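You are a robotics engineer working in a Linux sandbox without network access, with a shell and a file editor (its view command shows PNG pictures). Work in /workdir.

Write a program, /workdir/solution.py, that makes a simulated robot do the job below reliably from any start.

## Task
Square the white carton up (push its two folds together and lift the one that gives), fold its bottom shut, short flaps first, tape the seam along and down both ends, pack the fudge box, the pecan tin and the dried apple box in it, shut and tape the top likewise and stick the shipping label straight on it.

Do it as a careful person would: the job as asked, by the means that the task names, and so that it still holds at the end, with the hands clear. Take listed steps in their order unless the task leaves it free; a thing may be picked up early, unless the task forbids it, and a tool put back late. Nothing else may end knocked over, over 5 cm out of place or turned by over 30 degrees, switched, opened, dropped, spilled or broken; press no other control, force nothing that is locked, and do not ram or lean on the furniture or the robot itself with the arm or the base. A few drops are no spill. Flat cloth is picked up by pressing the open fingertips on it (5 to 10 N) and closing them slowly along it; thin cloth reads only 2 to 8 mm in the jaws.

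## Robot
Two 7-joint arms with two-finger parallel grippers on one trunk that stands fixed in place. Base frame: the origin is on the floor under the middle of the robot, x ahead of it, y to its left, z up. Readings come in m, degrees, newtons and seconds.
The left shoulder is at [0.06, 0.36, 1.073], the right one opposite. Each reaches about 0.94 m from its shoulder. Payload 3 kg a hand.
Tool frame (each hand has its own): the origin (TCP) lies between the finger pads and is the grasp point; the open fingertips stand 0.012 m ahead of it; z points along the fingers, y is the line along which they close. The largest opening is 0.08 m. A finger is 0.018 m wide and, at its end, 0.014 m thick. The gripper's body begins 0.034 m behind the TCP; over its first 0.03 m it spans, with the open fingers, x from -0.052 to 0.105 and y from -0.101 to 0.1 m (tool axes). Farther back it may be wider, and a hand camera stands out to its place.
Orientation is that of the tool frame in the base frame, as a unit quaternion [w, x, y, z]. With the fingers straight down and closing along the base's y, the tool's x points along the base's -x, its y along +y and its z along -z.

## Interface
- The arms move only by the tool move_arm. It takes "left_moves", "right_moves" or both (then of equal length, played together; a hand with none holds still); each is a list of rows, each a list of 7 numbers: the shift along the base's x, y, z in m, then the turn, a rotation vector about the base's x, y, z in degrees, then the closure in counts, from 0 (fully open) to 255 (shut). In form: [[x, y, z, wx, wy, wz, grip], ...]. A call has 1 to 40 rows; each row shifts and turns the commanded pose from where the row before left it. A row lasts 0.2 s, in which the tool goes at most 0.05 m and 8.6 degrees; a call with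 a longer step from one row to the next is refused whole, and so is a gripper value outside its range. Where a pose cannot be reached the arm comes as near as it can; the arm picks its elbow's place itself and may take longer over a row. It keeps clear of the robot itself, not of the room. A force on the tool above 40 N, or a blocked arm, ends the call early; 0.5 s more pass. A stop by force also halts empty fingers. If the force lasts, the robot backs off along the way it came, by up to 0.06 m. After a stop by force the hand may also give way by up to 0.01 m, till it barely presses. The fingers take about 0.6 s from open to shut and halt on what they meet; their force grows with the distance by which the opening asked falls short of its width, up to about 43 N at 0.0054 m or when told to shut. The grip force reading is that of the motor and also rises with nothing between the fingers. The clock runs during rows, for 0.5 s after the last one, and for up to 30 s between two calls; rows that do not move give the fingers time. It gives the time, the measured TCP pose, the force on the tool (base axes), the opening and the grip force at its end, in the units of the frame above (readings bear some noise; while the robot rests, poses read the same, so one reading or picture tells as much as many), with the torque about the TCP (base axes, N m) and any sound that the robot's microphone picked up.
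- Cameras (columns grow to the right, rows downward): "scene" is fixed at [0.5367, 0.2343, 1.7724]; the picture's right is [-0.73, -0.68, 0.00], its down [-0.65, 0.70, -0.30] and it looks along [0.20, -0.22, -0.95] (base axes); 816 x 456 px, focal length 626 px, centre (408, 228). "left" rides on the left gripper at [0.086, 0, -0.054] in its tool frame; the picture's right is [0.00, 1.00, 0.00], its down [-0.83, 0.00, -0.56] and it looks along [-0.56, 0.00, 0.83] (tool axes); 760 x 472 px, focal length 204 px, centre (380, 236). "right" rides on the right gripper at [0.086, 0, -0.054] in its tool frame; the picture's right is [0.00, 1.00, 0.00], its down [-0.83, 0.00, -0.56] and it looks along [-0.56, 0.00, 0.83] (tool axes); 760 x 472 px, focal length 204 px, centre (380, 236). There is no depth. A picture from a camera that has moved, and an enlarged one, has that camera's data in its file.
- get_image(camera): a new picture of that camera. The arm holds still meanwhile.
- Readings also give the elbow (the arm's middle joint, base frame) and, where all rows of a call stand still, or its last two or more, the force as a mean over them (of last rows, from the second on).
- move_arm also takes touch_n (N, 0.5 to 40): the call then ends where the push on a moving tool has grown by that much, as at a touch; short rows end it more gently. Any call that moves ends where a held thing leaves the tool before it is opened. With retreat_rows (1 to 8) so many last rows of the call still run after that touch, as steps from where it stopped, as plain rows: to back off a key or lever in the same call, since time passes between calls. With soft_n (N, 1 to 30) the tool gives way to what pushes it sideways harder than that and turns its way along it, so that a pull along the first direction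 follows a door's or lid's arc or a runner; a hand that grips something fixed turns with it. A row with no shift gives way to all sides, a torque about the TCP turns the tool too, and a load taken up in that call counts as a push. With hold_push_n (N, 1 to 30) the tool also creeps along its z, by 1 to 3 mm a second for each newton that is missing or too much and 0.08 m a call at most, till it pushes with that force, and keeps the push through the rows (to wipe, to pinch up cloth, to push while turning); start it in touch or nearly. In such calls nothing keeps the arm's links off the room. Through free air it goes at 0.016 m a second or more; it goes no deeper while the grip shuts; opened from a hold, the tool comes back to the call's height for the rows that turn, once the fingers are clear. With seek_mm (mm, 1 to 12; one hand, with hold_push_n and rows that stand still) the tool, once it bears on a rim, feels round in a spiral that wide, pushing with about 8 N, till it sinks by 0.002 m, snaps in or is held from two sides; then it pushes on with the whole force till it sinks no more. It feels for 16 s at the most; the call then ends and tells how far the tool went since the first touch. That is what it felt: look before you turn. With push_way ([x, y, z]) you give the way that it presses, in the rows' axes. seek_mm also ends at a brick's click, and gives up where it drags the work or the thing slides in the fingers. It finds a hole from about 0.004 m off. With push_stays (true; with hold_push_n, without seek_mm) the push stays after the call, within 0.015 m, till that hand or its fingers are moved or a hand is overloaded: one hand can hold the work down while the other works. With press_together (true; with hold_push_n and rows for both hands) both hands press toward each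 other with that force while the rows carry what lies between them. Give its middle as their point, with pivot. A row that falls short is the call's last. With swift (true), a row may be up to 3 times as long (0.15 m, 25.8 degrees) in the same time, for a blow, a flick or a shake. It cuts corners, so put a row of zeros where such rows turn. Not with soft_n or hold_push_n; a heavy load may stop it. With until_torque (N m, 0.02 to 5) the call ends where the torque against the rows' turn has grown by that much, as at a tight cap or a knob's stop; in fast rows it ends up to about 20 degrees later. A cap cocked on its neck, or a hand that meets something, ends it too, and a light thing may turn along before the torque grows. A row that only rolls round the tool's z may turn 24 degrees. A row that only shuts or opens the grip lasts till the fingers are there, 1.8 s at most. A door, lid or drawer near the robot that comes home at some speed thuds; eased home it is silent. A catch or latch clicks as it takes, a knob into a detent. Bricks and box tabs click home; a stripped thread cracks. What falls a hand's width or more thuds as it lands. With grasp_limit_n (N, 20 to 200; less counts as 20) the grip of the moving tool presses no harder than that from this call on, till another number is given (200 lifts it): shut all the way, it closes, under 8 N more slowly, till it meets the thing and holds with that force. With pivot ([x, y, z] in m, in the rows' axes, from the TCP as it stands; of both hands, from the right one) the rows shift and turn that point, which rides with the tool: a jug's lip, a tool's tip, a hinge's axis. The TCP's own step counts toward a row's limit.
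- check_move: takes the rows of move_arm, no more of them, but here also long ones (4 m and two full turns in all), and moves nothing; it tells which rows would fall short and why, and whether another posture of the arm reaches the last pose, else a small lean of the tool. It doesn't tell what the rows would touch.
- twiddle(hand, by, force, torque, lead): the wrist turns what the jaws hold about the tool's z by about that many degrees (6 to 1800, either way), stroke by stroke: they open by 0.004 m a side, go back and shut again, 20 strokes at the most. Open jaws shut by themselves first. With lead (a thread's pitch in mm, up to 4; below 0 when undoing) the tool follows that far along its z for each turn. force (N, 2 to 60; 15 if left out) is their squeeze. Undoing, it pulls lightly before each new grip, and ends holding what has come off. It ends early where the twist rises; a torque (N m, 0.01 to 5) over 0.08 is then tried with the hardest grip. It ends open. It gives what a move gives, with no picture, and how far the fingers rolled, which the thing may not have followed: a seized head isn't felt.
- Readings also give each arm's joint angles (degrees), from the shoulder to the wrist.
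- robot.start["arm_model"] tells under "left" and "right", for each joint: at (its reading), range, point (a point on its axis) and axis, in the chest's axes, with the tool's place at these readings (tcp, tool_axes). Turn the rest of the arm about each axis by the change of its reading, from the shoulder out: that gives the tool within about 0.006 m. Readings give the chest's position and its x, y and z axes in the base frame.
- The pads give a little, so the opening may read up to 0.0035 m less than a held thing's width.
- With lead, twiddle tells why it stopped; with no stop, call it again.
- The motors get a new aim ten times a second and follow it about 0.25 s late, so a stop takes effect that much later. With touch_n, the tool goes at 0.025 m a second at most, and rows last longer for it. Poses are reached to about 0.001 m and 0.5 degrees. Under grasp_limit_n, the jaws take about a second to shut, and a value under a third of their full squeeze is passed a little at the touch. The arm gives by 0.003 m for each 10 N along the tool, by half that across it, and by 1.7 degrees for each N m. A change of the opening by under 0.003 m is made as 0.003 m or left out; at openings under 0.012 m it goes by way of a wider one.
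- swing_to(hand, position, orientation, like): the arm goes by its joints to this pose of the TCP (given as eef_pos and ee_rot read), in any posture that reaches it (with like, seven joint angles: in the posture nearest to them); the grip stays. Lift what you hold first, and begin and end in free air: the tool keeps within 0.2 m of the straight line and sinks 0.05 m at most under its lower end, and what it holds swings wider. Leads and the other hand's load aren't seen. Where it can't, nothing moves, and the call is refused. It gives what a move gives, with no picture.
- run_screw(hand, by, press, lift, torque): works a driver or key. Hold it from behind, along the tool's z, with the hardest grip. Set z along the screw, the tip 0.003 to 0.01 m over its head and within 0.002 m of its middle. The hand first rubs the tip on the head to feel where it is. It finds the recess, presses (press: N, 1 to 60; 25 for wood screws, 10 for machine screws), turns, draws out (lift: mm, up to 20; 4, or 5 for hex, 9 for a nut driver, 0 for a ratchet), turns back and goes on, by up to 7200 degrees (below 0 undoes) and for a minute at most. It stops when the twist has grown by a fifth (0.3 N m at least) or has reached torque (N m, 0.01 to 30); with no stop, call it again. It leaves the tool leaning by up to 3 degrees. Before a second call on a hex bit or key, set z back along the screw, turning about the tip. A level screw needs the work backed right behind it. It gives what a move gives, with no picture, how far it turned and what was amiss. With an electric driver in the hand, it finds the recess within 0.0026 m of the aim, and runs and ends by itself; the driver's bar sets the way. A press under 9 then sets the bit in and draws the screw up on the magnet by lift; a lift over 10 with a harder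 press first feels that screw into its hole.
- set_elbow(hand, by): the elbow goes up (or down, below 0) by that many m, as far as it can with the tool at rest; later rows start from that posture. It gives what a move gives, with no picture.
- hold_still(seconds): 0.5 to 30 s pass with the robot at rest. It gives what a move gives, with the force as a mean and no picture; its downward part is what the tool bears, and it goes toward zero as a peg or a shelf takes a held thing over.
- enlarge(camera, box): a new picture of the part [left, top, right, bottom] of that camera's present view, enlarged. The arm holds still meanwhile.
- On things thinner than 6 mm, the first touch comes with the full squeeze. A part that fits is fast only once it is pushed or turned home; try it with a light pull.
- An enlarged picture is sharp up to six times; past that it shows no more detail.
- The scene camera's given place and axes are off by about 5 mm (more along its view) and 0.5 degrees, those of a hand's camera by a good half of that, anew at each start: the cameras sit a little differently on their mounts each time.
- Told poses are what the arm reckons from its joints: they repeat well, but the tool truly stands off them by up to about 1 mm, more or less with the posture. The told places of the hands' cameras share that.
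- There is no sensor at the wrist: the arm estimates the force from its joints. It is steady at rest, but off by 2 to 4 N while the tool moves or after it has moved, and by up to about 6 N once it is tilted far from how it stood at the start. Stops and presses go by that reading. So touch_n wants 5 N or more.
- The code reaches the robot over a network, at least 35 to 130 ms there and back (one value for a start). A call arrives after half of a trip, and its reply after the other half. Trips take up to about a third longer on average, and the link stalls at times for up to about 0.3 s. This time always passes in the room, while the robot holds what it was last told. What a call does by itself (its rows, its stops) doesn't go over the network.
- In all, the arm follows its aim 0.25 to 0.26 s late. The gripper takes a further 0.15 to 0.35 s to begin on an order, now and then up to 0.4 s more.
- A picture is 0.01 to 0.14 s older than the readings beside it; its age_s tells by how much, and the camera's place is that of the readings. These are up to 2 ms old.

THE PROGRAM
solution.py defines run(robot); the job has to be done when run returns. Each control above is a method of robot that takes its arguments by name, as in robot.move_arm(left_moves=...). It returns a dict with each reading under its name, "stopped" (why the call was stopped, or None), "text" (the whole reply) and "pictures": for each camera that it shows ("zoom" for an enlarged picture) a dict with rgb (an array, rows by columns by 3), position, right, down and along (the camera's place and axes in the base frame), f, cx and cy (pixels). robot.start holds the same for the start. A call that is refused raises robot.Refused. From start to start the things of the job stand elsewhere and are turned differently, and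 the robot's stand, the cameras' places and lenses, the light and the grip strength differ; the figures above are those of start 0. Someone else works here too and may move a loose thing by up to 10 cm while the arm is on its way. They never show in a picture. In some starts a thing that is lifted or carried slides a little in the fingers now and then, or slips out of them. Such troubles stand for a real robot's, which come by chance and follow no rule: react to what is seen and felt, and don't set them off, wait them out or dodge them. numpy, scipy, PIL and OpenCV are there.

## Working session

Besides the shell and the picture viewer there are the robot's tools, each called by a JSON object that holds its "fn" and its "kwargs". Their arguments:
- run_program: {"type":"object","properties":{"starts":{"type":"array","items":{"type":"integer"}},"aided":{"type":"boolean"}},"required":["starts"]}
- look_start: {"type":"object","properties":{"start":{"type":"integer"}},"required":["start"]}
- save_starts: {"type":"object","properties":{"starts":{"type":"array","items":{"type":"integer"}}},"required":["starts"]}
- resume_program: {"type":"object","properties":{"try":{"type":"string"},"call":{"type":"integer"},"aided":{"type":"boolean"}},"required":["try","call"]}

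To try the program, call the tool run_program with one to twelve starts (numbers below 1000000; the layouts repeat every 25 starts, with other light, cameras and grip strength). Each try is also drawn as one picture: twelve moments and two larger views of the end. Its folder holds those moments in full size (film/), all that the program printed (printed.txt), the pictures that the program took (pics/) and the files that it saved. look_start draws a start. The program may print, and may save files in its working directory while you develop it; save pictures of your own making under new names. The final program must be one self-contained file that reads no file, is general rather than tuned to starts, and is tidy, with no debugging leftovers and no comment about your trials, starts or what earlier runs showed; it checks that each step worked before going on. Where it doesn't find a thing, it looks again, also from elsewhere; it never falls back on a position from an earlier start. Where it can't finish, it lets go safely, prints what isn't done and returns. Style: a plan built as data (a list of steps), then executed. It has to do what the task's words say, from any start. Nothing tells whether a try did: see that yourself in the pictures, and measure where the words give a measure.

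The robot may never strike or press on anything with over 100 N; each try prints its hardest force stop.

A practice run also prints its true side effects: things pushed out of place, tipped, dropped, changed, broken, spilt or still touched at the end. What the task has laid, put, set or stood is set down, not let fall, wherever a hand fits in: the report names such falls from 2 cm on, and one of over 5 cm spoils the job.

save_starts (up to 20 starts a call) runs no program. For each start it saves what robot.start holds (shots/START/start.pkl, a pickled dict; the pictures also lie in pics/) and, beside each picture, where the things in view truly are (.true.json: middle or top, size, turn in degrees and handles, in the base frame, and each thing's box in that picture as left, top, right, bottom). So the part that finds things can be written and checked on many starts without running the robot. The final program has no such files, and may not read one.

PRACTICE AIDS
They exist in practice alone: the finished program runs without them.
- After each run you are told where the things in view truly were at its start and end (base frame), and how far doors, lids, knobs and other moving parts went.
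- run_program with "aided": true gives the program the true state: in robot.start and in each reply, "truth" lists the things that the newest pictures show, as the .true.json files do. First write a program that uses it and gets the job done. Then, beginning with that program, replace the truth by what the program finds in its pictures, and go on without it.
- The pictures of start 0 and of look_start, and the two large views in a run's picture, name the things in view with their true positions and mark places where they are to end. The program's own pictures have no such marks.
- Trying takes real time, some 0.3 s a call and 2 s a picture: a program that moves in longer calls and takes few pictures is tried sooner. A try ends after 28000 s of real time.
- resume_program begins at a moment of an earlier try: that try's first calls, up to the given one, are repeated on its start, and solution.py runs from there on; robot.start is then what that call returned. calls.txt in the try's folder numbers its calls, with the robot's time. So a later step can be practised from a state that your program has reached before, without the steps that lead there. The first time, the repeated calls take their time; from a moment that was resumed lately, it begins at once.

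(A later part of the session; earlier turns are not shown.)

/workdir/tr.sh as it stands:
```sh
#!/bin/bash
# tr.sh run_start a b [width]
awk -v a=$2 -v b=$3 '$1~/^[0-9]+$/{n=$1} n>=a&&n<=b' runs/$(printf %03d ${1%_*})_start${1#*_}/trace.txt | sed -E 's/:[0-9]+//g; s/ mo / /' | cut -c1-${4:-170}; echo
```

```bash
cd /workdir && cat src/e_job.py
```

```text
# ---------------------------------------------------------------- the job

class Job(Handling):
    """The steps of the job. Each raises Trouble unless it has worked, and can then be begun again."""

    def survey(self):
        scene = self.scene
        for views in self.lookouts():
            scene.chart_table(views)
            if not scene.carton:
                scene.seek_flat_carton(views)
            missing = [name for name in KINDS if name not in scene.things and not scene.seek(name, views)]
            if scene.carton and not missing:
                scene.chart_clutter(views)
                self.station = self.choose_station()
                return
        raise Trouble("not found: " + ", ".join(missing or [CARTON]))

    def choose_station(self):
        """The place to work on the carton: well on the table, clear of fixed things and within reach."""
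        scene = self.scene
        spots = GRID[(GRID[..., 0] > 0.54) & (GRID[..., 0] < 0.82) & (abs(GRID[..., 1] - 0.15) < 0.25)][::3]
        fixed = scene.heights(but=[*LOOSE, CARTON])
        loose = [scene.heights_of(name) for name in LOOSE]
        needed = ceiling(np.vstack([scene.things[GUN].roof(), hand_points(scene.things[GUN].pose(GUN_GRASP)),
                                    hand_points(scene.things[FEEDER].pose(peeling(-0.02, 0.007, 0.024)))]))
        stretch = np.linalg.norm(spots[:, :2] - self.rig.arms[RIGHT].shoulder[:2], axis=1)
        farthest, choices = pinching(LEFT, scene.carton._replace(shear=90, rim=ON_BOTTOM), -35, 0, 72), []
        for yaw in range(-15, 6, 5):
            room, lid = (spots[:, None] + points @ rot(Z, yaw).T for points in (WORK_ROOM, LID))
            feet = spots[:, None] + block((-0.095, 0.095), (-END, END), [0]) @ rot(Z, yaw).T
            cost = 60 * np.maximum(0, stretch - 0.79) + 15 * abs(spots[:, 0] - 0.67) + 10 * abs(spots[:, 1] - 0.13) + 0.03 * abs(yaw)
            cost += 500 * np.maximum(0, 0.015 - self.rig.arms[LEFT].slack(farthest.turned(rot(Z, yaw)).moved(spots)))
            cost += 3 * (cells(fixed, room) > room[..., 2]).sum(axis=1) + 500 * cells(depth(~scene.table), feet).max(axis=1)
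            cost += sum((cells(chart, room) > room[..., 2]).any(axis=1) for chart in loose) + 4 * pokes(lid, needed)
            choices.append((cost.min(), Place(*spots[cost.argmin(), :2], yaw)))
        return min(choices)[1]

    # -------- squaring and turning the carton

    def squaring_place(self):
        """The best place to square the carton at, and the room that it takes there and on the way there."""
        scene, start = self.scene, self.scene.carton.place
        stages = [squaring(2, 0, 0.022), squaring(40, 0.14), squaring(90, 0.14)]
        sheet = lattice(((-0.127, 0.127), (-FOLD, FOLD), (0, 0)), 0.015)
        needs = [sheet] + [hand_points(pose) for stage in stages for pose in stage.values()]
        if start.yaw < -90:
            needs += [sheet @ rot(Z, turn) for turn in range(15, 180, 15)]
        needs = np.vstack(needs)
        needs = needs[needs[:, 2] < 0.08]
        charts = [(40, scene.heights(but=[*LOOSE, CARTON]))] + [(2, scene.heights_of(name)) for name in LOOSE]
        offside = depth(depth(scene.table) < 0.03)

        def room(place):
            way = [start.toward(place._replace(yaw=start.yaw), part).point(sheet) for part in (0.5, 1)]
            return np.vstack([place.point(needs), *way])

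        def cost(place):
            points = room(place)
            slack = min(self.rig.arms[side].slack(place.pose(stage[side])) for stage in stages for side in HANDS)
            hits = [weight * min(1, (cells(chart, points) > points[:, 2]).sum() / weight) for weight, chart in charts]
            return (sum(hits) + 300 * max(0, 0.015 - slack) + 15 * max(0, 0.68 - place.x) + (place != start) + 5 * place.distance(start)
                    + 300 * cells(offside, place.point(block([-0.05], (-0.18, FOLD), [0]))).max())

        shifts = [(x, y) for x in sweep(-0.1, 0.1, 0.02) for y in sweep(-0.1, 0.14, 0.02)]
        yaws = {wrap(start.yaw, 180), self.station.yaw}
        best = min([start] + [Place(start.x + x, start.y + y, yaw) for x, y in shifts for yaw in yaws],
                   key=lambda place: cost(place) + 100 * (place.yaw < -90))
        return best, room(best)

    def drag(self, goal):
        """Press on the flat carton and slide it to the goal."""
        rig, carton = self.rig, self.scene.carton
        start = carton.place
        path = [start.pose(DRAGGING)] + [goal._replace(yaw=yaw).pose(DRAGGING) for yaw in sweep(start.yaw, goal.yaw, 4)]
        self.outcomes = [carton.at(start.toward(goal, part)) for part in (0.4, 0.7, 1)]
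        self.travel(BASE, {LEFT: path[0].moved(0.025 * Z)}, 0.14, {LEFT: path})
        rig.move(start, {LEFT: [DRAGGING]}, 0.004)
        rig.move(BASE, {LEFT: path}, 0.01)
        rig.shift(LEFT, 0.03 * Z, 0.01)
        self.observe(*self.outcomes[1:])

    def clear_table(self):
        """Move aside what would be in the way of the work, and the carton to where both its folds are free."""
        self.go_home(*HANDS)
        for _ in range(4):
            goal, room = self.squaring_place()
            for name in (TIN, APPLE, FUDGE, GUN):
                self.make_handy(name, np.vstack([room, self.station.point(WORK_ROOM)]))
            if goal == self.scene.carton.place or self.scene.carton.shear > 15:
                return
            self.drag(goal)
        raise Trouble("the carton does not slide to where there is room")

    def square_up(self):
        """Push the folds together, lift the right one, and fold a short flap in to keep the carton square."""
        rig, carton = self.rig, self.scene.carton
        if carton.shear > SQUARE:
            return
        shear = carton.shear if carton.shear > 15 else 2
        place = carton.place.shifted(0, WIDTH / 2 * (cos(shear) - 1))
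        slide = float(np.clip(WIDTH / 2 - place.local(self.station.point((0, 0, 0)))[1], 0.08, 0.14))
        squared, ready = place.shifted(0, WIDTH / 2 - slide), squaring(shear, 0, 0.022)
        stages = both(lambda side: [squaring(angle, slide)[side] for angle in [shear, *RISE[RISE[:, 0] > shear + 3, 0]]])
        reach_in = [tip_at(vec(0, 0.14, 0.06), lean(LEFT, 60), PAD, 0.03), locking(0, 0.03), locking(0, 0.004)]
        fold_in = [locking(angle) for angle in sweep(0, 110, 5)]
        then = {**stages, LEFT: stages[LEFT] + [pose.moved((WIDTH / 2 - slide) * Y) for pose in reach_in + fold_in]}
        self.outcomes = [carton.at(squared, shear=angle) for angle in (40, 85)]
        self.travel(place, both(lambda side: ready[side].moved(0.02 * Z)), 0.14, then, direct=True)
        rig.move(place, both(lambda side: [ready[side]]), 0.005)
        rig.move(place, both(lambda side: stages[side][:3]), 0.003)
        rig.move(place, both(lambda side: stages[side][2:]), 0.007, 3.5)
        rig.grip([RIGHT], 0.07)
        rig.shift(RIGHT, -0.009 * Z, 0.002)
        rig.move(squared, {LEFT: reach_in}, 0.02)
        rig.move(squared, {LEFT: fold_in}, 0.007)
        rig.move(squared, {LEFT: [locking(angle) for angle in sweep(105, 30, 15)] + [locking(30, 0.04)]}, 0.02)
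        rig.move(squared, {RIGHT: [tip_at(vec(0, -0.125, 0.175), lean(RIGHT, 20), PAD, 0.07)]}, 0.01)
        if self.observe(carton.at(squared, shear=85, left=50)).shear < SQUARE:
            raise Trouble("the carton has not stayed square")

    def stand_up(self):
        """Take the carton by a long flap and stand it at the station, mouth up."""
        rig, carton = self.rig, self.scene.carton
        if carton.lying:
            rim, place = carton.rim, carton.place
            ready = place.pose(lifting(rim, 0, 0.05))
            path = [place.toward(self.station, angle / 90).pose(lifting(rim, angle, 0, 0.004 + 0.004 * sin(2 * angle))) for angle in sweep(0, 90, 5)]
            self.outcomes = [carton.at(place.toward(self.station, part), lying=part < 0.5) for part in (0.4, 0.6, 1)]
            self.travel(BASE, {LEFT: ready.backed(0.05)}, 0.24, {LEFT: path}, direct=True)
            rig.move(BASE, {LEFT: [ready]}, 0.02)
            self.pinch(LEFT)
            rig.move(BASE, {LEFT: path}, 0.02, 6)
            rig.grip([LEFT], 0.03)
            rig.move(BASE, {LEFT: [rig.aim[LEFT].backed(0.06)]})
            if self.observe(*self.outcomes[::2]).lying:
                raise Trouble("the carton has not stood up")
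        self.centre()

    def lay_down(self):
        """Clasp the carton between both hands and lay it on its side, its open end toward the robot."""
        rig, carton = self.rig, self.scene.carton
        if carton.lying:
            return
        place = carton.place
        self.outcomes = [Carton(*place, 180 - carton.shear, 0, 0, 0, 0, ON_BOTTOM, True)]
        rig.fly(place, both(lambda side: [clasping(side, 0, -0.03, 0.05), clasping(side, 0, -0.012)]))
        rig.move(place, both(lambda side: [clasping(side, 0, 0.007)]), 0.004)
        rig.move(place, both(lambda side: [clasping(side, angle, 0.007, 0.008) for angle in sweep(0, 90, 6)]), 0.012, 6.1)
        rig.move(place, both(lambda side: [clasping(side, 90, 0.007, 0.001), clasping(side, 90, -0.003, 0.001)]), 0.004)
        rig.move(place, both(lambda side: [clasping(side, 90, -0.02), clasping(side, 90, -0.03, 0.1)]), 0.03)
        if not self.observe().lying:
            raise Trouble("the carton has not turned over")

    def spin(self):
        """Turn the shut carton by quarter turns till its taped end has come to the right."""
        rig, scene = self.rig, self.scene
        for _ in range(6):
            turned = (scene.carton.yaw - self.station.yaw + 15) % 180 - 15
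            carton = scene.carton = scene.carton._replace(yaw=self.station.yaw + turned)
            if turned < 25 and self.taped(RIGHT):
                return
            wall, half, offset = (0, SIDE, 0.085) if turned < 75 else (90, END, 0.052)
            place, at, first = carton.place._replace(yaw=self.station.yaw), partial(nudging, carton.rim, half, offset), turned - wall
            self.outcomes = [carton._replace(yaw=place.yaw + wall + angle) for angle in (45, 90)]
            rig.fly(place, {side: [at(side, first, 0.015, 0.06)] for side in HANDS})
            rig.move(place, {side: [at(side, first, 0.015)] for side in HANDS}, 0.02)
            if max(rig.give(side)[2] for side in HANDS) > 0.008:
                raise Trouble("a finger has come down on the carton")
            rig.move(place, {side: [at(side, angle) for angle in sweep(first, 90, 5)] for side in HANDS}, 0.012)
            rig.move(place, {side: [at(side, 90, 0.012), at(side, 90, 0.015, 0.06)] for side in HANDS}, 0.02)
            self.observe(self.outcomes[1])
        raise Trouble("the carton has not turned round")

    # -------- flaps

    def fold_short_flaps(self):
        """Fold both short flaps in and leave the left hand holding them down."""
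        rig, carton = self.rig, self.scene.carton
        if max(carton.near, carton.far) > 25 and min(carton.left, carton.right) > 45:
            return
        place, rim = carton.place, carton.rim
        start = {LEFT: carton.left, RIGHT: carton.right}
        ready = both(lambda side: pushing_in(side, rim, start[side], 0.008 if start[side] < -20 else 0.014))
        rig.fly(place, both(lambda side: [ready[side].moved((0, side * 0.035, 0.08))]))
        rig.move(place, both(lambda side: [ready[side].moved((0, side * 0.035, 0.008)), ready[side]]), 0.03)
        together = abs(start[LEFT] - start[RIGHT]) < 30
        for sides in [HANDS] if together else [[side] for side in sorted(HANDS, key=start.get, reverse=True)]:
            count = len(sweep(start[sides[0]], 103, 8))
            rig.move(place, {side: [pushing_in(side, rim, angle) for angle in np.linspace(start[side], 103, count)]
                             + [pushing_in(side, rim, 103, -0.006)] for side in sides}, 0.008)
        rig.move(place, {LEFT: [pushing_in(LEFT, rim, angle, 0.004) for angle in (90, 60)]
                         + [tip_at(vec(0, 0.13, rim + 0.09), lean(LEFT, 60), PAD, 0.05)]}, 0.02)
        place = self.observe(carton._replace(left=58, right=105), hands=[LEFT]).place
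        rig.fly(place, {LEFT: [bridging(rim, 0.07, 0.11), bridging(rim, 0.02, 0.06)]})
        rig.move(place, {LEFT: [bridging(rim, 0.016, 0.04), bridging(rim, 0.004, 0.015), bridging(rim, 0, -0.004)]}, 0.008)
        rig.move(place, {RIGHT: [pushing_in(RIGHT, rim, 90, 0.01), tip_at(vec(-0.02, -0.15, rim + 0.045), lean(RIGHT, 70), PAD, 0.05)]}, 0.02)
        if self.observe(self.scene.carton._replace(left=90, right=90), hands=[RIGHT]).right < 68:
            raise Trouble("the short flaps are not down")
        self.scene.carton = self.scene.carton._replace(far=carton.far)

    def fold_long_flaps(self):
        """Crease both long flaps in over the short ones, which then stay under them."""
        rig, carton = self.rig, self.scene.carton
        place, rim, tilt = carton.place, carton.rim, 85

        def seize(side, angle):
            rig.fly(place, {side: [pinching(side, carton, angle, 0.05, tilt, 0.06).moved(0.04 * Z),
                                   pinching(side, carton, angle, 0.05, tilt, 0.04)]},
                    {side: [pinching(side, carton, later, 0, tilt) for later in (angle, 40, 75)]}, direct=True)
            rig.move(place, {side: [pinching(side, carton, angle, 0.05, tilt)]}, 0.02)
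            self.pinch(side)

        def bend(sides, first, last, step=5):
            rig.move(place, {side: [pinching(side, carton, angle, 0, tilt) for angle in sweep(first, last, step)] for side in sides}, 0.015)

        def release(side):
            rig.grip([side], 0.03)
            rig.move(place, {side: [pinching(side, carton, 45, 0.03, tilt, 0.045)]}, 0.02)

        seize(RIGHT, carton.near)
        bend([RIGHT], carton.near, 40)
        rig.move(BASE, {LEFT: [rig.aim[LEFT].backed(0.11).jaws(0.05)]}, 0.03)
        bend([RIGHT], 40, 74)
        rig.fly(place, {LEFT: [tip_at(vec(0.05, 0.17, carton.rim + 0.13), lean(LEFT, 60), PAD, 0.05)]})
        seize(LEFT, carton.far)
        bend([LEFT], carton.far, 75)
        bend(HANDS, 70, 50, 8)
        release(RIGHT)
        rig.fly(place, {RIGHT: [holding(rim, 0.1, OPEN, 0.06), holding(rim, 0.07, OPEN).moved(-0.007 * X)]})
        rig.move(place, {RIGHT: [holding(rim, 0.05, OPEN).moved(-0.007 * X), holding(rim, 0.036, OPEN)]}, 0.005)
        release(LEFT)
        rig.move(place, {RIGHT: [holding(rim, 0.03, OPEN), holding(rim, 0.012, 0.05), holding(rim, 0, 0.03)]}, 0.004)
        rig.move(place, {RIGHT: [holding(rim, 0.08, 0.05)]}, 0.012)
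        carton = self.observe(carton._replace(near=47, far=45))
        if min(carton.near, carton.far) < 30:
            raise Trouble("the long flaps have not stayed folded")

    def spread_short_flaps(self):
        """Crease the short flaps outward so that a hand fits in."""
        rig, carton = self.rig, self.scene.carton
        place, rim, first = carton.place, carton.rim, min(0, -carton.left, -carton.right)
        rig.fly(place, both(lambda side: [pushing_out(side, rim, first, 0.015).moved(0.05 * Z)]))
        rig.move(place, both(lambda side: [pushing_out(side, rim, first, 0.012)]), 0.02)
        rig.move(place, both(lambda side: [pushing_out(side, rim, angle) for angle in sweep(first, 120, 6)]), 0.008)
        rig.move(place, both(lambda side: [pushing_out(side, rim, angle) for angle in sweep(105, 60, 15)]
                             + [pushing_out(side, rim, 50, 0.05)]), 0.02)
        if not self.observe(carton._replace(left=-64, right=-64)).spread:
            raise Trouble("the short flaps have not stayed open")

    def spread_long_flaps(self):
        rig, carton = self.rig, self.scene.carton
        place, start = carton.place, {LEFT: carton.far, RIGHT: carton.near}
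        reachable = [angle for angle in range(-60, -35, 5) if rig.arms[LEFT].slack(place.pose(pinching(LEFT, carton, angle, 0, 72))) > 0.02]
        peak = {LEFT: min(reachable, default=-35), RIGHT: -72}

        def clear(side, angle, opening, *shifts):
            return [pinching(side, carton, angle, opening, 72, out).moved(lift * Z) for out, lift in shifts]

        bends = both(lambda side: [pinching(side, carton, angle, 0, 72)
                                   for angle in np.r_[np.linspace(start[side], peak[side], 14), peak[side] * sweep(0.85, 0.5, 0.12)]])
        rig.fly(place, both(lambda side: clear(side, start[side], 0.04, (0.04, 0.07))), bends, direct=True)
        rig.move(place, both(lambda side: clear(side, start[side], 0.04, (0.03, 0.03), (0, 0))), 0.02)
        self.pinch(*HANDS)
        rig.move(place, bends, 0.015)
        rig.grip(HANDS, 0.03)
        rig.move(place, both(lambda side: clear(side, peak[side] / 2, 0.03, (0.04, 0.01), (0.06, 0.1))), 0.02)
        carton = self.observe(carton._replace(near=peak[RIGHT] / 2, far=peak[LEFT] / 2))
        if carton.near > -20 or carton.far > -5:
            raise Trouble("the long flaps have not stayed open")

    # -------- taping

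    def taped(self, side):
        """Whether the last look showed tape on that half of the seam and down that end of the carton."""
        carton = self.scene.carton
        strips = [block((-0.01, 0.01), side * sweep(0.01, 0.1, 0.01), [carton.rim + 0.002]),
                  block((-0.008, 0, 0.008), [side * END], carton.rim - sweep(0.012, 0.036, 0.006))]
        return all(self.views[side].shows(TAPE, carton.place.point(strip)).mean() > 0.7 for strip in strips)

    def hold_shut(self):
        """Bring both long flaps down with the right hand and press the carton onto the table."""
        rig, carton = self.rig, self.scene.carton
        place, rim, ajar = carton.place, carton.rim, min(carton.near, carton.far) < 75
        rig.fly(place, {RIGHT: [holding(rim, 0.1, OPEN, 0.04), holding(rim, 0.07, OPEN)]})
        if ajar:
            rig.move(place, {RIGHT: [holding(rim, 0.03, OPEN), holding(rim, 0.012, 0.05)]}, 0.005)
            place = self.observe(carton._replace(near=78, far=78), hands=[LEFT]).place
        rig.move(place, {RIGHT: [holding(rim, 0.01, 0.03)]}, 0.004 if ajar else 0.02)
        rig.move(place, {RIGHT: [holding(rim, -0.003, 0.03)]}, 0.003)
        if ajar and rig.give(RIGHT)[2] > 0.0085:
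            raise Trouble("the long flaps have caught on each other")
        rig.shift(RIGHT, float(np.clip(rig.give(RIGHT)[2] - 0.0105, -0.01, 0.005)) * Z, 0.003)
        self.observe(self.scene.carton._replace(near=90, far=90, left=90, right=90), hands=[LEFT])

    def brace(self):
        """Stand the right hand up on the lid, so that its pads keep the carton from sliding."""
        rig, place = self.rig, self.scene.carton.place
        level = rig.aim[RIGHT].p[2] - holding(0, 0, 0).p[2]
        poses = [place.pose(holding(level, 0, 0.03, raised=angle)) for angle in range(6, 49, 6)]
        rig.move(BASE, {RIGHT: poses[:1] + [pose for pose in poses[1:] if rig.arms[RIGHT].slack(pose) > 0.006]})

    def feel(self, place, poses, direction, force):
        """Step the left hand through the poses till the push on it has grown by the force; give that pose's index."""
        rig, direction, pushes = self.rig, rot(Z, place.yaw) @ direction, []
        for index, pose in enumerate(poses):
            rig.move(place, {LEFT: [pose] * 3}, 0.003)
            pushes.append(rig.force(LEFT) @ direction)
            if pushes[-1] > np.mean(sorted(pushes)[:2]) + force:
                return index
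        return -1

    def roll_tape(self):
        """Roll tape from past the middle of the seam to its left end and down the wall, and cut it."""
        rig, carton = self.rig, self.scene.carton
        place, rim = carton.place, carton.rim

        def at(y, z, slant):
            return rolling(y, rim + z, slant)

        course = [at(0.1, 0.05, 40), at(-0.008, 0.05, 38), at(-0.008, 0.028, 38), at(0.106, 0.012, 50), at(0.125, -0.045, 65), at(0.13, -0.045, 28), at(0.21, -0.03, 35)]
        self.carry(place.pose(poising(rim)), [place.pose(pose) for pose in course])
        rig.move(place, {LEFT: course[:3]})
        heights = sweep(0.023, 0.001, 0.002)
        z = heights[self.feel(place, [at(-0.008, z, 38) for z in heights], Z, 6)]
        rig.move(place, {LEFT: [at(0.07, z, 38), at(0.106, z - 0.001, 50)]}, 0.006, 4)
        corner = [at(END + 0.0145 * sin(angle), z - 0.009 * (1 - cos(angle)), 50 + angle / 6) for angle in range(0, 91, 15)]
        rig.move(place, {LEFT: corner + [at(END + 0.019, z - 0.014, 65)]}, 0.004, 4)
        self.brace()
        ys = sweep(END + 0.017, END - 0.009, 0.002)
        y = ys[self.feel(place, [at(y, z - 0.014, 65) for y in ys], Y, 5)] - 0.002
        rig.move(place, {LEFT: [at(y, -0.045, 65)]}, 0.005)
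        rig.move(place, {LEFT: [at(y + max(0, 0.02 * sin(47 - slant)), -0.045, slant) for slant in (50, 42, 35, 28)]}, 0.01, 3)
        rig.move(place, {LEFT: [at(0.17, -0.045, 28)]}, 0.008)
        rig.move(place, {LEFT: course[-1:]})

    def tape_half(self):
        """Hold the flaps shut, tape the left half of the seam and the left end, and put the gun down."""
        self.ready_gun()
        self.centre()
        if self.taped(LEFT):
            return
        self.hold_shut()
        self.take(self.approach(GUN, neat=True))
        self.roll_tape()
        self.set_down(self.scene.things[GUN].place)
        self.rig.shift(RIGHT, 0.07 * Z, 0.01)
        self.observe()
        if not self.taped(LEFT):
            raise Trouble("the tape has not stuck")

    def return_gun(self):
        gun, home = self.scene.things[GUN], self.gun_home
        vacant = not cells(self.scene.heights(but=[GUN, "clutter"], margin=0), gun.at(home).roof()).any()
        if vacant and (home.distance(gun) > 0.03 or abs(wrap(gun.yaw - home.yaw)) > 15) and self.choose_hold(GUN, spot=home):
            self.transfer(GUN, spot=home)

    # -------- packing and labelling

    def slot(self, thing):
        """The hand's pose for letting go of a thing low in the carton, clear of what is in it, and how the thing then lies."""
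        (_, width, height), place, arm = thing.size, self.scene.carton.place, self.rig.arms[self.held.hand]
        chart, choices = self.scene.heights(but=[thing.name, CARTON, "clutter"], margin=0), []
        for y, dip in SLOTS:
            lands = y + height * sin(dip)
            packed = thing.resting(place.shifted(packing(y, 0, dip).p[0], lands))
            under = np.maximum(cells(chart, packed.roof()), FLOOR)
            touching = under.max() + height * cos(dip) + width / 2 * abs(sin(dip))
            points = hand_points(place.pose(packing(y, 0, dip).jaws(width + 0.012)))
            z = max(touching + 0.003 * (dip == 0), 0.047 if dip else 0.071, (cells(chart, points) - points[:, 2]).max() + 0.003)
            cost = 30 * (z - touching) + 200 * max(0, under.max() + height - 0.087) + (under < under.max() - 0.005).mean()
            cost += 500 * max(0, 0.004 - arm.slack(place.pose(packing(y, 0.2, dip))))
            choices.append((cost + 0.01 * abs(dip) + 5 * abs(lands - PACKING_ORDER[thing.name]), y, z, dip, packed._replace(lift=under.max())))
        _, y, z, dip, packed = min(choices)
        return packing(y, z, dip), packed

    def packed(self, thing):
        return self.scene.carton.holds(thing) and thing.roof()[:, 2].max() < ON_BOTTOM - 0.005

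    def pack(self, name):
        rig, scene = self.rig, self.scene
        if self.packed(scene.things[name]):
            return
        self.make_handy(name)
        self.centre()
        self.take(self.approach(name, neat=True))
        (down, packed), place, hand = self.slot(scene.things[name]), scene.carton.place, self.held.hand
        above = down.moved((0.13 + packed.size[2] - down.p[2]) * Z)
        self.carry(place.pose(above))
        rig.move(place, {hand: [down.moved(0.02 * Z)]}, 0.02)
        with suppress(Trouble):
            rig.move(place, {hand: [down]}, 0.005)
        loose = down.jaws(packed.size[1] + 0.012)
        rig.grip([hand], loose.w)
        self.held, scene.things[name] = None, packed
        rig.move(place, {hand: [loose.moved(lift * Z) for lift in (0.02, 0.22 - down.p[2])]}, 0.03)
        if not self.packed(self.sight(name, hand)):
            raise Trouble(f"the {name} is not down in the carton")
        self.observe()

    def labelled(self):
        """Whether the last look showed the label over the near half of the tape, its edge along the seam."""
        xs, ys = sweep(-0.018, 0.018, 0.001), sweep(-0.045, 0.02, 0.004)
        bare = self.views[RIGHT].shows(TAPE, self.scene.carton.place.point(block(xs, ys, [ON_BOTTOM + 0.002])))
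        covered = np.ptp(xs) * (~bare).reshape(len(xs), -1).mean(axis=0)
        return covered.min() > 0.012 and abs(np.polyfit(ys, covered, 1)[0]) < sin(10)

    def lay_label(self):
        """Peel the label off the feeder, roll it onto the lid, and pin it there while the fingers come off its glue."""
        rig, scene = self.rig, self.scene
        if self.labelled():
            return
        feeder, place, hover = scene.things[FEEDER].place, scene.carton.place, peeling(-0.04, 0.16)
        nip = [peeling(-0.018, 0.007, 0.024), peeling(0.005, 0.007, 0.024), peeling(0.007, 0.014, 0.012), peeling(0.01, 0.023)]
        lift = [peeling(x, z) for x, z in ((0.006, 0.035), (-0.006, 0.06), (-0.03, 0.1))]
        way = [Place(*feeder.toward(place, 0.4)[:2], 40).pose(nipping(-0.04, 0.26, pitch=58)), place.pose(sticking(-0.035, 0.16))]
        roll = [sticking(y, z) for y, z in ((-0.035, 0.082), (-0.05, 0.065), (-0.06, 0.046), (-0.065, 0.028))]
        self.travel(feeder, {RIGHT: hover.jaws(OPEN)}, then={RIGHT: nip + lift})
        feeder = self.sight(FEEDER, RIGHT).place
        rig.move(feeder, {RIGHT: nip[:1]}, 0.025)
        for pose in nip[1:]:
            rig.move(feeder, {RIGHT: [pose]}, 0.005, grasp_limit_n=200)
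        rig.grip([RIGHT], 0)
        rig.move(feeder, {RIGHT: lift + [hover]}, 0.012)
        if scene.look(RIGHT)[0].shows(WHITE, feeder.point(lattice(((0, 0.05), (-0.03, 0.03), LABEL[:2, 2]), 0.005))).mean() > 0.4:
            raise Trouble("the label has stayed on the feeder")
        rig.fly(BASE, {RIGHT: way}, {RIGHT: [place.pose(pose) for pose in roll]}, direct=True)
        rig.move(place, {RIGHT: roll}, 0.005)
        rig.fly(place, {LEFT: [dabbing(0.06, 0.1), dabbing(0.022, 0.02)]})
        rig.move(place, {LEFT: [dabbing(0.022, -0.002)]}, 0.003)
        rig.grip([RIGHT], 0.012)
        rig.move(place, {RIGHT: [sticking(-0.095, 0.028, 0.012)]}, 0.003)
        rig.move(place, {RIGHT: [sticking(-0.19, 0.11, 0.012)], LEFT: [dabbing(0.022, 0.03)]}, 0.03)
        self.observe()
        if not self.labelled():
            raise Trouble("the label does not lie straight on the lid")

    def press_label(self):
        rig, place = self.rig, self.scene.carton.place
        rig.fly(place, {LEFT: [dabbing(0.06, 0.1), dabbing(0.032, 0.02)]})
        for opening, ys in ((0.04, sweep(0.032, -0.063, 0.02)), (0.012, sweep(-0.054, 0.022, 0.04))):
            rig.move(place, {LEFT: [dabbing(y, z, opening) for y in ys for z in (0.009, 0.004, 0.001, -0.002, -0.002, 0.009)]})
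        rig.shift(LEFT, 0.03 * Z)
        self.observe()
        if not self.labelled():
            raise Trouble("the label has not stuck")
```

```bash
cd /workdir && cat src/f_run.py
```

```text
# A step that fails is begun again from so many steps back.
Step = namedtuple("Step", "what action arguments back", defaults=[(), 0])
PLAN = [
    Step("find the things", Job.survey),
    Step("make room", Job.clear_table),
    Step("square the carton up", Job.square_up, back=1),
    Step("stand it bottom up", Job.stand_up),
    Step("fold the bottom's short flaps", Job.fold_short_flaps),
    Step("fold the bottom's long flaps", Job.fold_long_flaps, back=1),
    Step("tape one half of the bottom", Job.tape_half),
    Step("turn the carton round", Job.spin),
    Step("tape the other half of the bottom", Job.tape_half),
    Step("lay the carton on its side", Job.lay_down),
    Step("stand it on its bottom", Job.stand_up),
    Step("spread the top's short flaps", Job.spread_short_flaps),
    Step("spread the top's long flaps", Job.spread_long_flaps),
    *(Step(f"pack the {name}", Job.pack, (name,)) for name in PACKING_ORDER),
    Step("fold the top's short flaps", Job.fold_short_flaps),
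    Step("fold the top's long flaps", Job.fold_long_flaps, back=1),
    Step("tape one half of the top", Job.tape_half),
    Step("turn the carton round again", Job.spin),
    Step("tape the other half of the top", Job.tape_half),
    Step("lay the label on the lid", Job.lay_label),
    Step("press the label down", Job.press_label),
    Step("put the tape gun back", Job.return_gun),
]
ATTEMPTS = 6


def run(robot):
    job, index, failures, upset = Job(robot), 0, Counter(), False
    while index < len(PLAN):
        step = PLAN[index]
        try:
            if upset:
                job.recover()
            step.action(job, *step.arguments)
            index, upset = index + 1, False
        except (Trouble, robot.Refused) as trouble:
            print(f"Could not {step.what}: {trouble}.")
            job.let_go()
            failures[index] += 1
            if failures[index] == ATTEMPTS:
                print("Not done: " + "; ".join(later.what for later in PLAN[index:]) + ".")
                return
            index, upset = index - step.back, True
    print("The carton is packed, taped and labelled.")
```

```bash
cd /workdir && cat pic.py && ls runs/064_start5 | head -20 && ls runs/064_start5/pics | head -20 && python3 pic.py 2 - 64_5:21 64_5:23 64_6:64 64_9:484 && ./tr.sh 64_9 254 264 220
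```

```text
import sys,pickle,zlib,glob,cv2,numpy as np
# pic.py cols box|- run_start:call[:i] ...
cols=int(sys.argv[1]);box=None if sys.argv[2]=='-' else list(map(int,sys.argv[2].split(',')));ims=[]
for a in sys.argv[3:]:
    r,n,*i=a.split(':');r,s=r.split('_')
    raw=pickle.loads(zlib.decompress(open(glob.glob(f'runs/{int(r):03d}_start{s}/see_{int(n):03d}_*')[0],'rb').read()))[2]
    for k in (map(int,i[0]) if i else range(len(raw))):
        im=cv2.imdecode(raw[k][0]['rgb'],1)[...,::-1]
        if box: im=im[box[1]:box[3],box[0]:box[2]]
        f=min(1500/cols/im.shape[1],3);im=cv2.resize(im,None,fx=f,fy=f,interpolation=cv2.INTER_CUBIC);cv2.putText(im,a,(3,14),0,.5,(0,255,255));ims.append(im)
ims+=[ims[0]*0]*(-len(ims)%cols)
cv2.imwrite('v/a.png',np.vstack([np.hstack(ims[i:i+cols]) for i in range(0,len(ims),cols)]))
calls.txt
ck_0.pkl
ck_1.pkl
ck_10.pkl
ck_11.pkl
ck_12.pkl
ck_13.pkl
ck_14.pkl
ck_15.pkl
ck_16.pkl
ck_17.pkl
ck_18.pkl
ck_19.pkl
ck_2.pkl
ck_3.pkl
ck_4.pkl
ck_5.pkl
ck_6.pkl
ck_7.pkl
ck_8.pkl
000_left.json
000_left.png
000_right.json
000_right.png
000_scene.json
000_scene.png
002_left.json
002_left.png
003_right.json
003_right.png
004_scene.json
004_scene.png
005_zoom.json
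005_zoom.png
010_right.json
010_right.png
012_right.json
012_right.png
025_left.json
025_left.png
257 497s travel<approach |r p[808 -272 171] w79.9 F[1 2 2] q[-18 46 33 84 -38 48 -138] 
##     see 258 pecan tin [-0 3 0]  
259 499s approach<pack |r p[803 -269 96] w79.9 F[0 1 -1] q[-16 52 30 84 -41 42 -134] 
##     see 260 pecan tin [-0 2 0]  
261 501s take<pack |r p[804 -269 66] w79.9 F[1 -3 0] q[-15 56 28 83 -42 40 -134] 
##    ! 261 501s take<pack |r p[804 -269 66] w79.9 F[1 -3 0] q[-15 56 28 83 -42 40 -134] stopped in row 5 (right hand): the force on the tool passed its limit at 40 N (the readings are from after the stop); the commanded
##    TROUBLE 261 Trouble('a move was stopped (stopped in row 5 (right hand): the force on the tool passed its limit at 40 N (the readings are from after the stop); the commanded pose is now the measured one)')
## Could not pack the pecan tin: a move was stopped (stopped in row 5 (right hand): the force on the tool passed its limit at 40 N (the readings are from after the stop); the commanded pose is now the measured one).
263 502s let_go |l p[718 380 300] w79.9 F[-2 -0 -0] q[-33 34 21 88 50 85 59] 
264 503s let_go |l p[718 380 299] w79.9 F[-1 -0 -0] q[-33 34 21 88 50 85 59] 
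```

View /workdir/v/a.png

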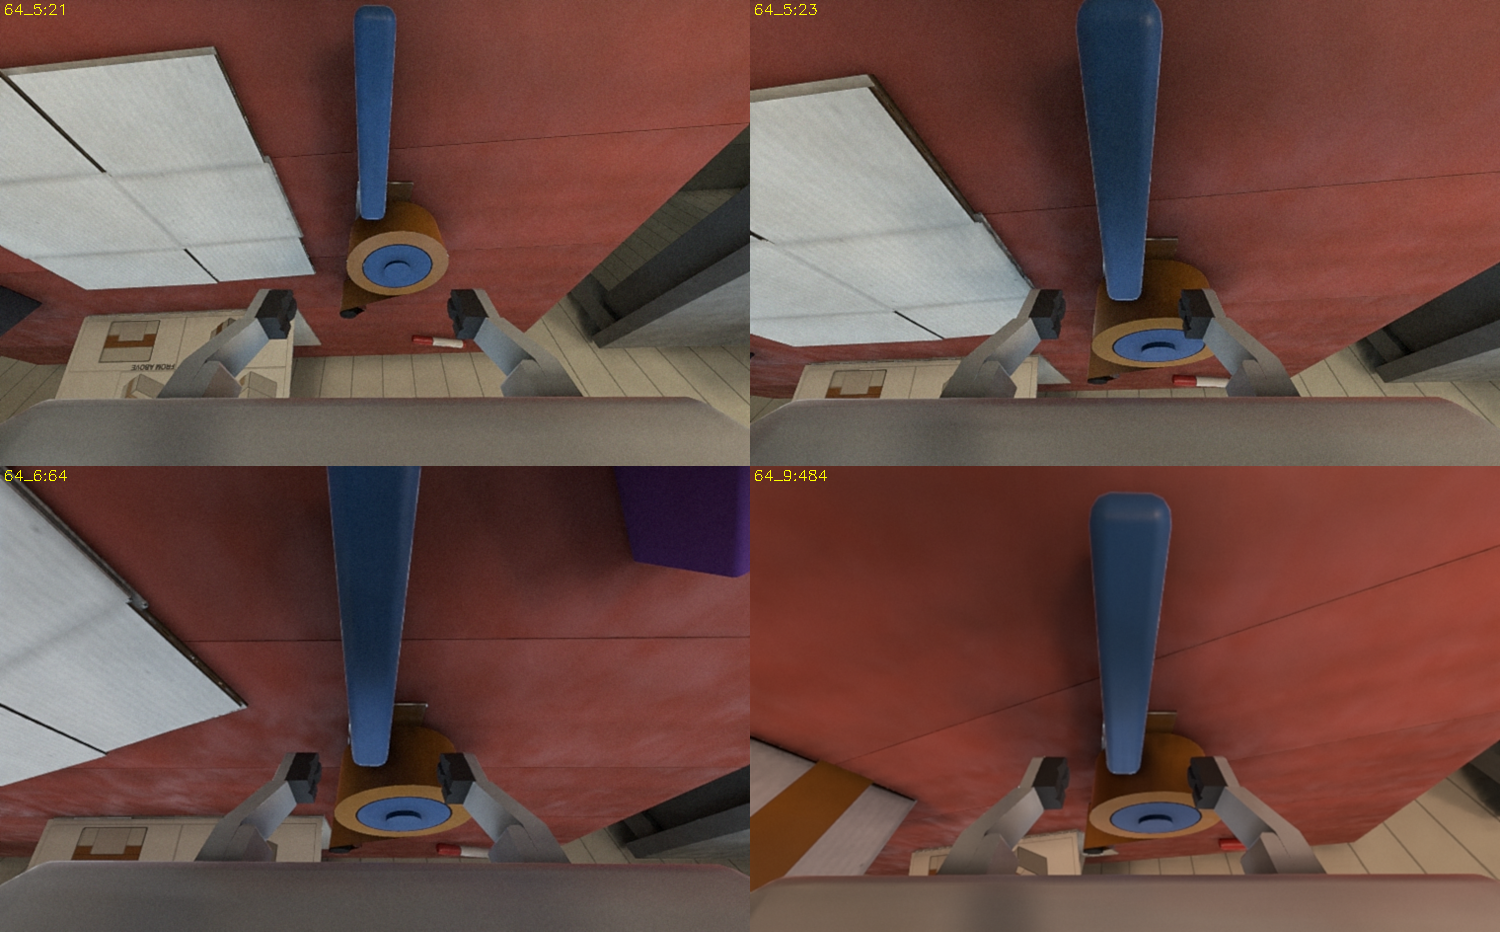

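```bash
cd /workdir && ./tr.sh 64_9 264 290 160; cat dev/hook.py 2>/dev/null | head -150; ls dev
```

```text
264 503s let_go |l p[718 380 299] w79.9 F[-1 -0 -0] q[-33 34 21 88 50 85 59] 
265 504s let_go |r p[804 -269 66] w79.9 F[1 -3 -0] q[-15 56 28 83 -42 40 -134] 
266 505s let_go |r p[794 -268 110] w79.9 F[1 1 -2] q[-17 50 30 87 -40 42 -134] 
267 507s let_go |r p[794 -267 301] w79.9 F[2 1 -1] q[-20 35 38 83 -30 60 -142] 
268 514s travel<go_home |r p[600 -118 300] w79.9 F[-2 1 -3] q[-27 12 39 123 71 61 54] 
##     carton 270 [0.667 0.128 0.256] [93 -32 -15 -65 -64]  err [-0 1 0 -0 0 0 0 -1] [0.71 0.   0.02] 
## 14 pack the pecan tin @270 514s
271 522s travel<approach |r p[804 -265 171] w79.9 F[1 0 -2] q[-13 47 30 80 -38 56 -106] 
##     see 272 pecan tin [1 2 0]  
273 525s approach<pack |r p[805 -265 96] w79.9 F[1 1 -1] q[-11 53 27 79 -41 50 -104] 
##     see 274 pecan tin [1 2 0]  
275 526s take<pack |r p[804 -264 62] w79.9 F[1 1 -0] q[-10 57 25 78 -42 47 -103] 
276 529s take<pack |r p[805 -265 62] w54.5 F[1 1 -0] q[-10 57 25 78 -42 48 -103] 
277 530s take<pack |r p[804 -265 82] w54.5 F[2 1 -2] q[-10 55 26 79 -41 49 -103] 
278 534s travel<carry |r p[655 172 191] w54.5 F[1 -0 -2] q[21 58 39 62 -46 65 -119] 
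279 536s pack |r p[656 172 91] w54.5 F[-1 -1 -1] q[23 66 35 61 -48 57 -117] 
280 537s pack |r p[655 172 72] w54.5 F[1 1 2] q[23 68 34 61 -48 55 -117] 
281 538s pack |r p[655 173 71] w68.6 F[1 -0 -0] q[23 68 34 61 -48 55 -117] 
282 540s pack |r p[655 172 220] w68.6 F[-0 1 -2] q[22 56 38 61 -43 67 -121] 
##     see 283 pecan tin [2 2 0]  [0.005 0.    0.    0.   ]
284 548s travel<go_home |r p[602 -115 300] w79.9 F[-2 0 -3] q[-45 18 59 122 65 55 57] 
##     carton 286 [0.667 0.128 0.256] [93 -32 -15 -65 -64]  err [-0 1 0 -0 0 0 -0 -1] [0.63 0.   0.03] 
## 15 pack the dried apple box @287 548s
288 555s travel<approach |r p[700 -262 150] w79.9 F[2 -0 2] q[-25 39 42 102 -45 57 -61] 
##     see 289 dried apple box [-1 -0 -0]  
290 557s approach<pack |r p[700 -259 76] w72.9 F[2 -0 -0] q[-21 46 37 101 -50 52 -57] 
##     see 291 dried apple box [-1 -0 -0]  



# ================================================================ development hook
import builtins,pickle,base64,zlib,time,traceback,inspect
np.set_printoptions(precision=3,suppress=True,linewidth=170)
_log=open('log.txt','w');_trace=open('trace.txt','w')
def print(*a,**k): builtins.print(*a,file=_log,flush=True);builtins.print('##',*a,file=_trace,flush=True)
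def I(v): return '['+' '.join(f'{x:.0f}' for x in v)+']'
ROWS=[]
class Spy:
    def __init__(s,robot): s.r=robot;s.start=robot.start;s.Refused=robot.Refused;s.T={};s.n=CFG.get('call',0);s.clock=0;s.last=robot.start
    def __getattr__(s,name):
        def call(**k):
            try: r=getattr(s.r,name)(**k)
            except s.Refused as e: print('   refused',s.n,name,k.get('hand'),I(k.get('like',[])),str(e)[:160]);raise
            s.n+=1
            if name in('move_arm','swing_to','hold_still','set_elbow'):
                ROWS.append((name,k,{q:v for q,v in s.last.items() if q[:4] in('left','righ')},{q:v for q,v in r.items() if q[:4] in('left','righ','cloc')}));s.T={};s.last=r;s.clock=r['clock']
                who=[f'{f.function}:{f.lineno}' for f in inspect.stack(0) if hasattr(Job,f.function)][:2]
                t=f"{s.n} {r['clock']:.0f}s {name[:2]} {'<'.join(who)}"
                for h in('left','right'):
                    if h+'_moves' in k or k.get('hand')==h or np.linalg.norm(r[h+'_force'])>7:
                        t+=f" |{h[0]} p{I((np.array(r[h+'_eef_pos'])-TABLE_TOP)*1000)} w{r[h+'_gripper_width']*1000:.1f} F{I(r[h+'_force'])} q{I(r[h+'_joint angles'])}"
                extra=r['text'].split('clock')[0].strip()
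                builtins.print(t,extra[:200],file=_trace,flush=True)
                if r['stopped'] or max(np.linalg.norm(r[h+'_force'])*(h+'_moves' in k) for h in('left','right'))>CFG.get('fmax',28): print('   !',t,r['stopped'] or '')
                if 'sound' in r['text']: print('   sound',s.n,who,[l for l in r['text'].split('\n') if 'sound' in l])
            for t in r.get('truth') or []:
                if name in('get_image','enlarge'): s.T[t['name']]=t
            return r
        return call
def plain(x):
    if isinstance(x,(Place,Carton,Pose,Thing)): return ('@'+type(x).__name__,tuple(x))
    if isinstance(x,dict): return {k:plain(v) for k,v in x.items() if k not in('pictures','truth')}
    return x
def rich(x):
    if isinstance(x,tuple) and x and isinstance(x[0],str) and x[0][0]=='@': return globals()[x[0][1:]](*x[1])
    if isinstance(x,dict): return {k:rich(v) for k,v in x.items()}
    return x
def scene_state(sc): return plain({k:v for k,v in vars(sc).items() if k!='rig'})
_init=View.__init__
def _view(s,picture,*a): _init(s,picture,*a);s.raw=(picture,*a)
View.__init__=_view
def save(sc,what,views,*args):
    spy=sc.rig.robot;raw=[({**v.raw[0],'position':v.eye+TABLE_TOP,'rgb':cv2.imencode('.png',v.raw[0]['rgb'])[1]},*v.raw[1:]) for v in views]
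    cams=[getattr(v,'camera',None) for v in views]
    open(f'see_{spy.n:03d}_{what}.pk','wb').write(zlib.compress(pickle.dumps((STEP[0],scene_state(sc),raw,cams,[plain(a) for a in args],spy.T)),1))
_look=Scene.look
def look(sc,*cams):
    V=_look(sc,*cams)
    for v,c in zip(V,cams): v.camera=c
    return V
Scene.look=look
_seek=Scene.seek
def seek(sc,name,views,*a,**k):
    save(sc,name.split()[0],views,name);was=sc.things.get(name);ok=_seek(sc,name,views,*a,**k);T=sc.rig.robot.T;P=true_places(T).get(name)
    if P is None: print(f'    see {name}',ok and np.array(sc.things[name][:7]));return ok
    bad=not ok;more=''
    if ok:
        p=sc.things[name];e=np.r_[P.local(p.place.point((0,0,0)))[:2]*1000,wrap(p.yaw-P.yaw,p.period)];bad=abs(e).max()>CFG.get('tol',9)
        if k or any(p[3:7]): more=f'{np.array(p[3:7])}'
    if was and was.place.distance(P)>.015: more+=f' MOVED {I(1000*(np.array(P[:2])-was[:2]))} {wrap(P.yaw-was.yaw,was.period):.0f}'
    if k or bad: t=T['blue tape gun' if name==GUN else name];more+=f" LOST? c{np.array(t['centre'])} size{np.array(t['size'])}"
    print(f'    see {sc.rig.robot.n} {name}',I(e) if ok else 'MISSED','BAD'*int(bad),more)
    if CFG.get('truth')==1 or(CFG.get('truth') and bad and not k): sc.things[name]=Thing.flat(name,P);ok=True
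    return ok
Scene.seek=seek
def compare(sc,c,extra=''):
    spy=sc.rig.robot;t=true_carton(spy.T,c)
    if t is None: print('    carton',spy.n,np.array(c[:3]),I(c[3:8]),extra);return c
    e=np.r_[t.place.local(c.place.point((0,0,0)))[:2]*1000,np.array(c[2:8])-t[2:8]];bad=abs(e[:2]).max()>CFG.get('tol',9)-3 or abs(e[2])>CFG.get("tol",9)/3 or abs(e[3])>8 or abs(e[4:]).max()>25 or t.lying!=c.lying
    print('    carton',spy.n,np.array(t[:3]),I(t[3:8]),'lying'*t.lying,'err',I(e),extra,'BAD'*int(bad))
    return t if CFG.get('truth')==1 or(CFG.get('truth') and bad) else c
_fit=Scene.fit_carton;_flat=Scene.seek_flat_carton;QUIET=[0];STEP=[0]
def fit(sc,views,guesses,*a,**k):
    if not QUIET[0]: save(sc,'carton',views,*guesses)
    c,m=_fit(sc,views,guesses,*a,**k)
    return (c,m) if QUIET[0] else (compare(sc,c,np.round(m,2)),m)
def flat(sc,views):
    save(sc,'flat',views);QUIET[0]=1;ok=_flat(sc,views);QUIET[0]=0
    if not ok:
        print('    flat carton MISSED')
        if not CFG.get('truth'): return ok
        sc.carton=Carton(0,0,0,2,0,0,0,0,ON_FLAPS,True)
    sc.carton=compare(sc,sc.carton);return True
Scene.fit_carton=fit;Scene.seek_flat_carton=flat
def zoom(job,half=.3):
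    spy=job.rig.robot
    if not hasattr(job.rig,'sc'): job.rig.sc={k:v for k,v in spy.get_image(camera='scene')['pictures']['scene'].items() if k!='rgb'}
    pic=job.rig.sc;d=job.scene.carton.place.point((0,0,.1))+TABLE_TOP-pic['position'];z=d@pic['along']
    u,v=pic['cx']+pic['f']*(d@pic['right'])/z,pic['cy']+pic['f']*(d@pic['down'])/z;W,H=2*pic['cx'],2*pic['cy']
    w=min(pic['f']*half/z,W/2);h=w*H/W;u=np.clip(u,w,W-w);v=np.clip(v,h,H-h);spy.enlarge(camera='scene',box=[int(u-w),int(v-h),int(u+w),int(v+h)])
def traced(index,step):
    def action(job,*a):
        spy=job.rig.robot;STEP[0]=index
        if index<CFG.get('first',0) and CFG.get('state'): return
        if CFG.get('state'):
            J,S,R=map(rich,pickle.loads(zlib.decompress(base64.b64decode(CFG.pop('state')))))
            vars(job).update(J);vars(job.scene).update(S);vars(job.rig).update(R)
            if step.action in(Job.tape_half,Job.spin,Job.lay_label): job.views=dict(zip(HANDS,job.scene.look(*HANDS)))
        if index>CFG.get('last',99)+1: return
        st=(plain({k:v for k,v in vars(job).items() if k not in('rig','scene','views','outcomes')}),scene_state(job.scene),plain({k:v for k,v in vars(job.rig).items() if k not in('robot','arms')}))
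        pickle.dump((spy.n,plain(START[0]),base64.b64encode(zlib.compress(pickle.dumps(st)))),open(f'ck_{index}.pkl','wb'))
        if index>CFG.get('last',99): return
        if spy.clock>CFG.get('cap',1350): raise SystemError('cap')
        print(f'{index} {step.what} @{spy.n} {spy.clock:.0f}s')
        try: return step.action(job,*a)
        except Exception as e: print('   TROUBLE',spy.n,repr(e) if isinstance(e,Trouble) else traceback.format_exc()[-700:]);raise
        finally:
            if job.scene.carton and CFG.get('zoom',1): zoom(job)
    return step._replace(action=action)
PLAN[:]=[traced(i,s) for i,s in enumerate(PLAN)]
_run=run;START=[0]
def run(robot):
    spy=Spy(robot)
    if CFG.get('start'): spy.start=pickle.loads(base64.b64decode(CFG['start']))
    START[0]=spy.start
    try: _run(spy)
    except Exception: print(traceback.format_exc()[-900:]);builtins.print('EXC')
    pickle.dump((plain(spy.start),ROWS),open('rows.pkl','wb'))
    print(f'end @{spy.n} {spy.clock:.0f}s')
d_job_old.py
e1.py
e2.py
extra.py
hook.py
layouts.pkl
lib.py
src_053
src_055
src_061
src_063
src_064
st.py
sub.py
truth.py
```

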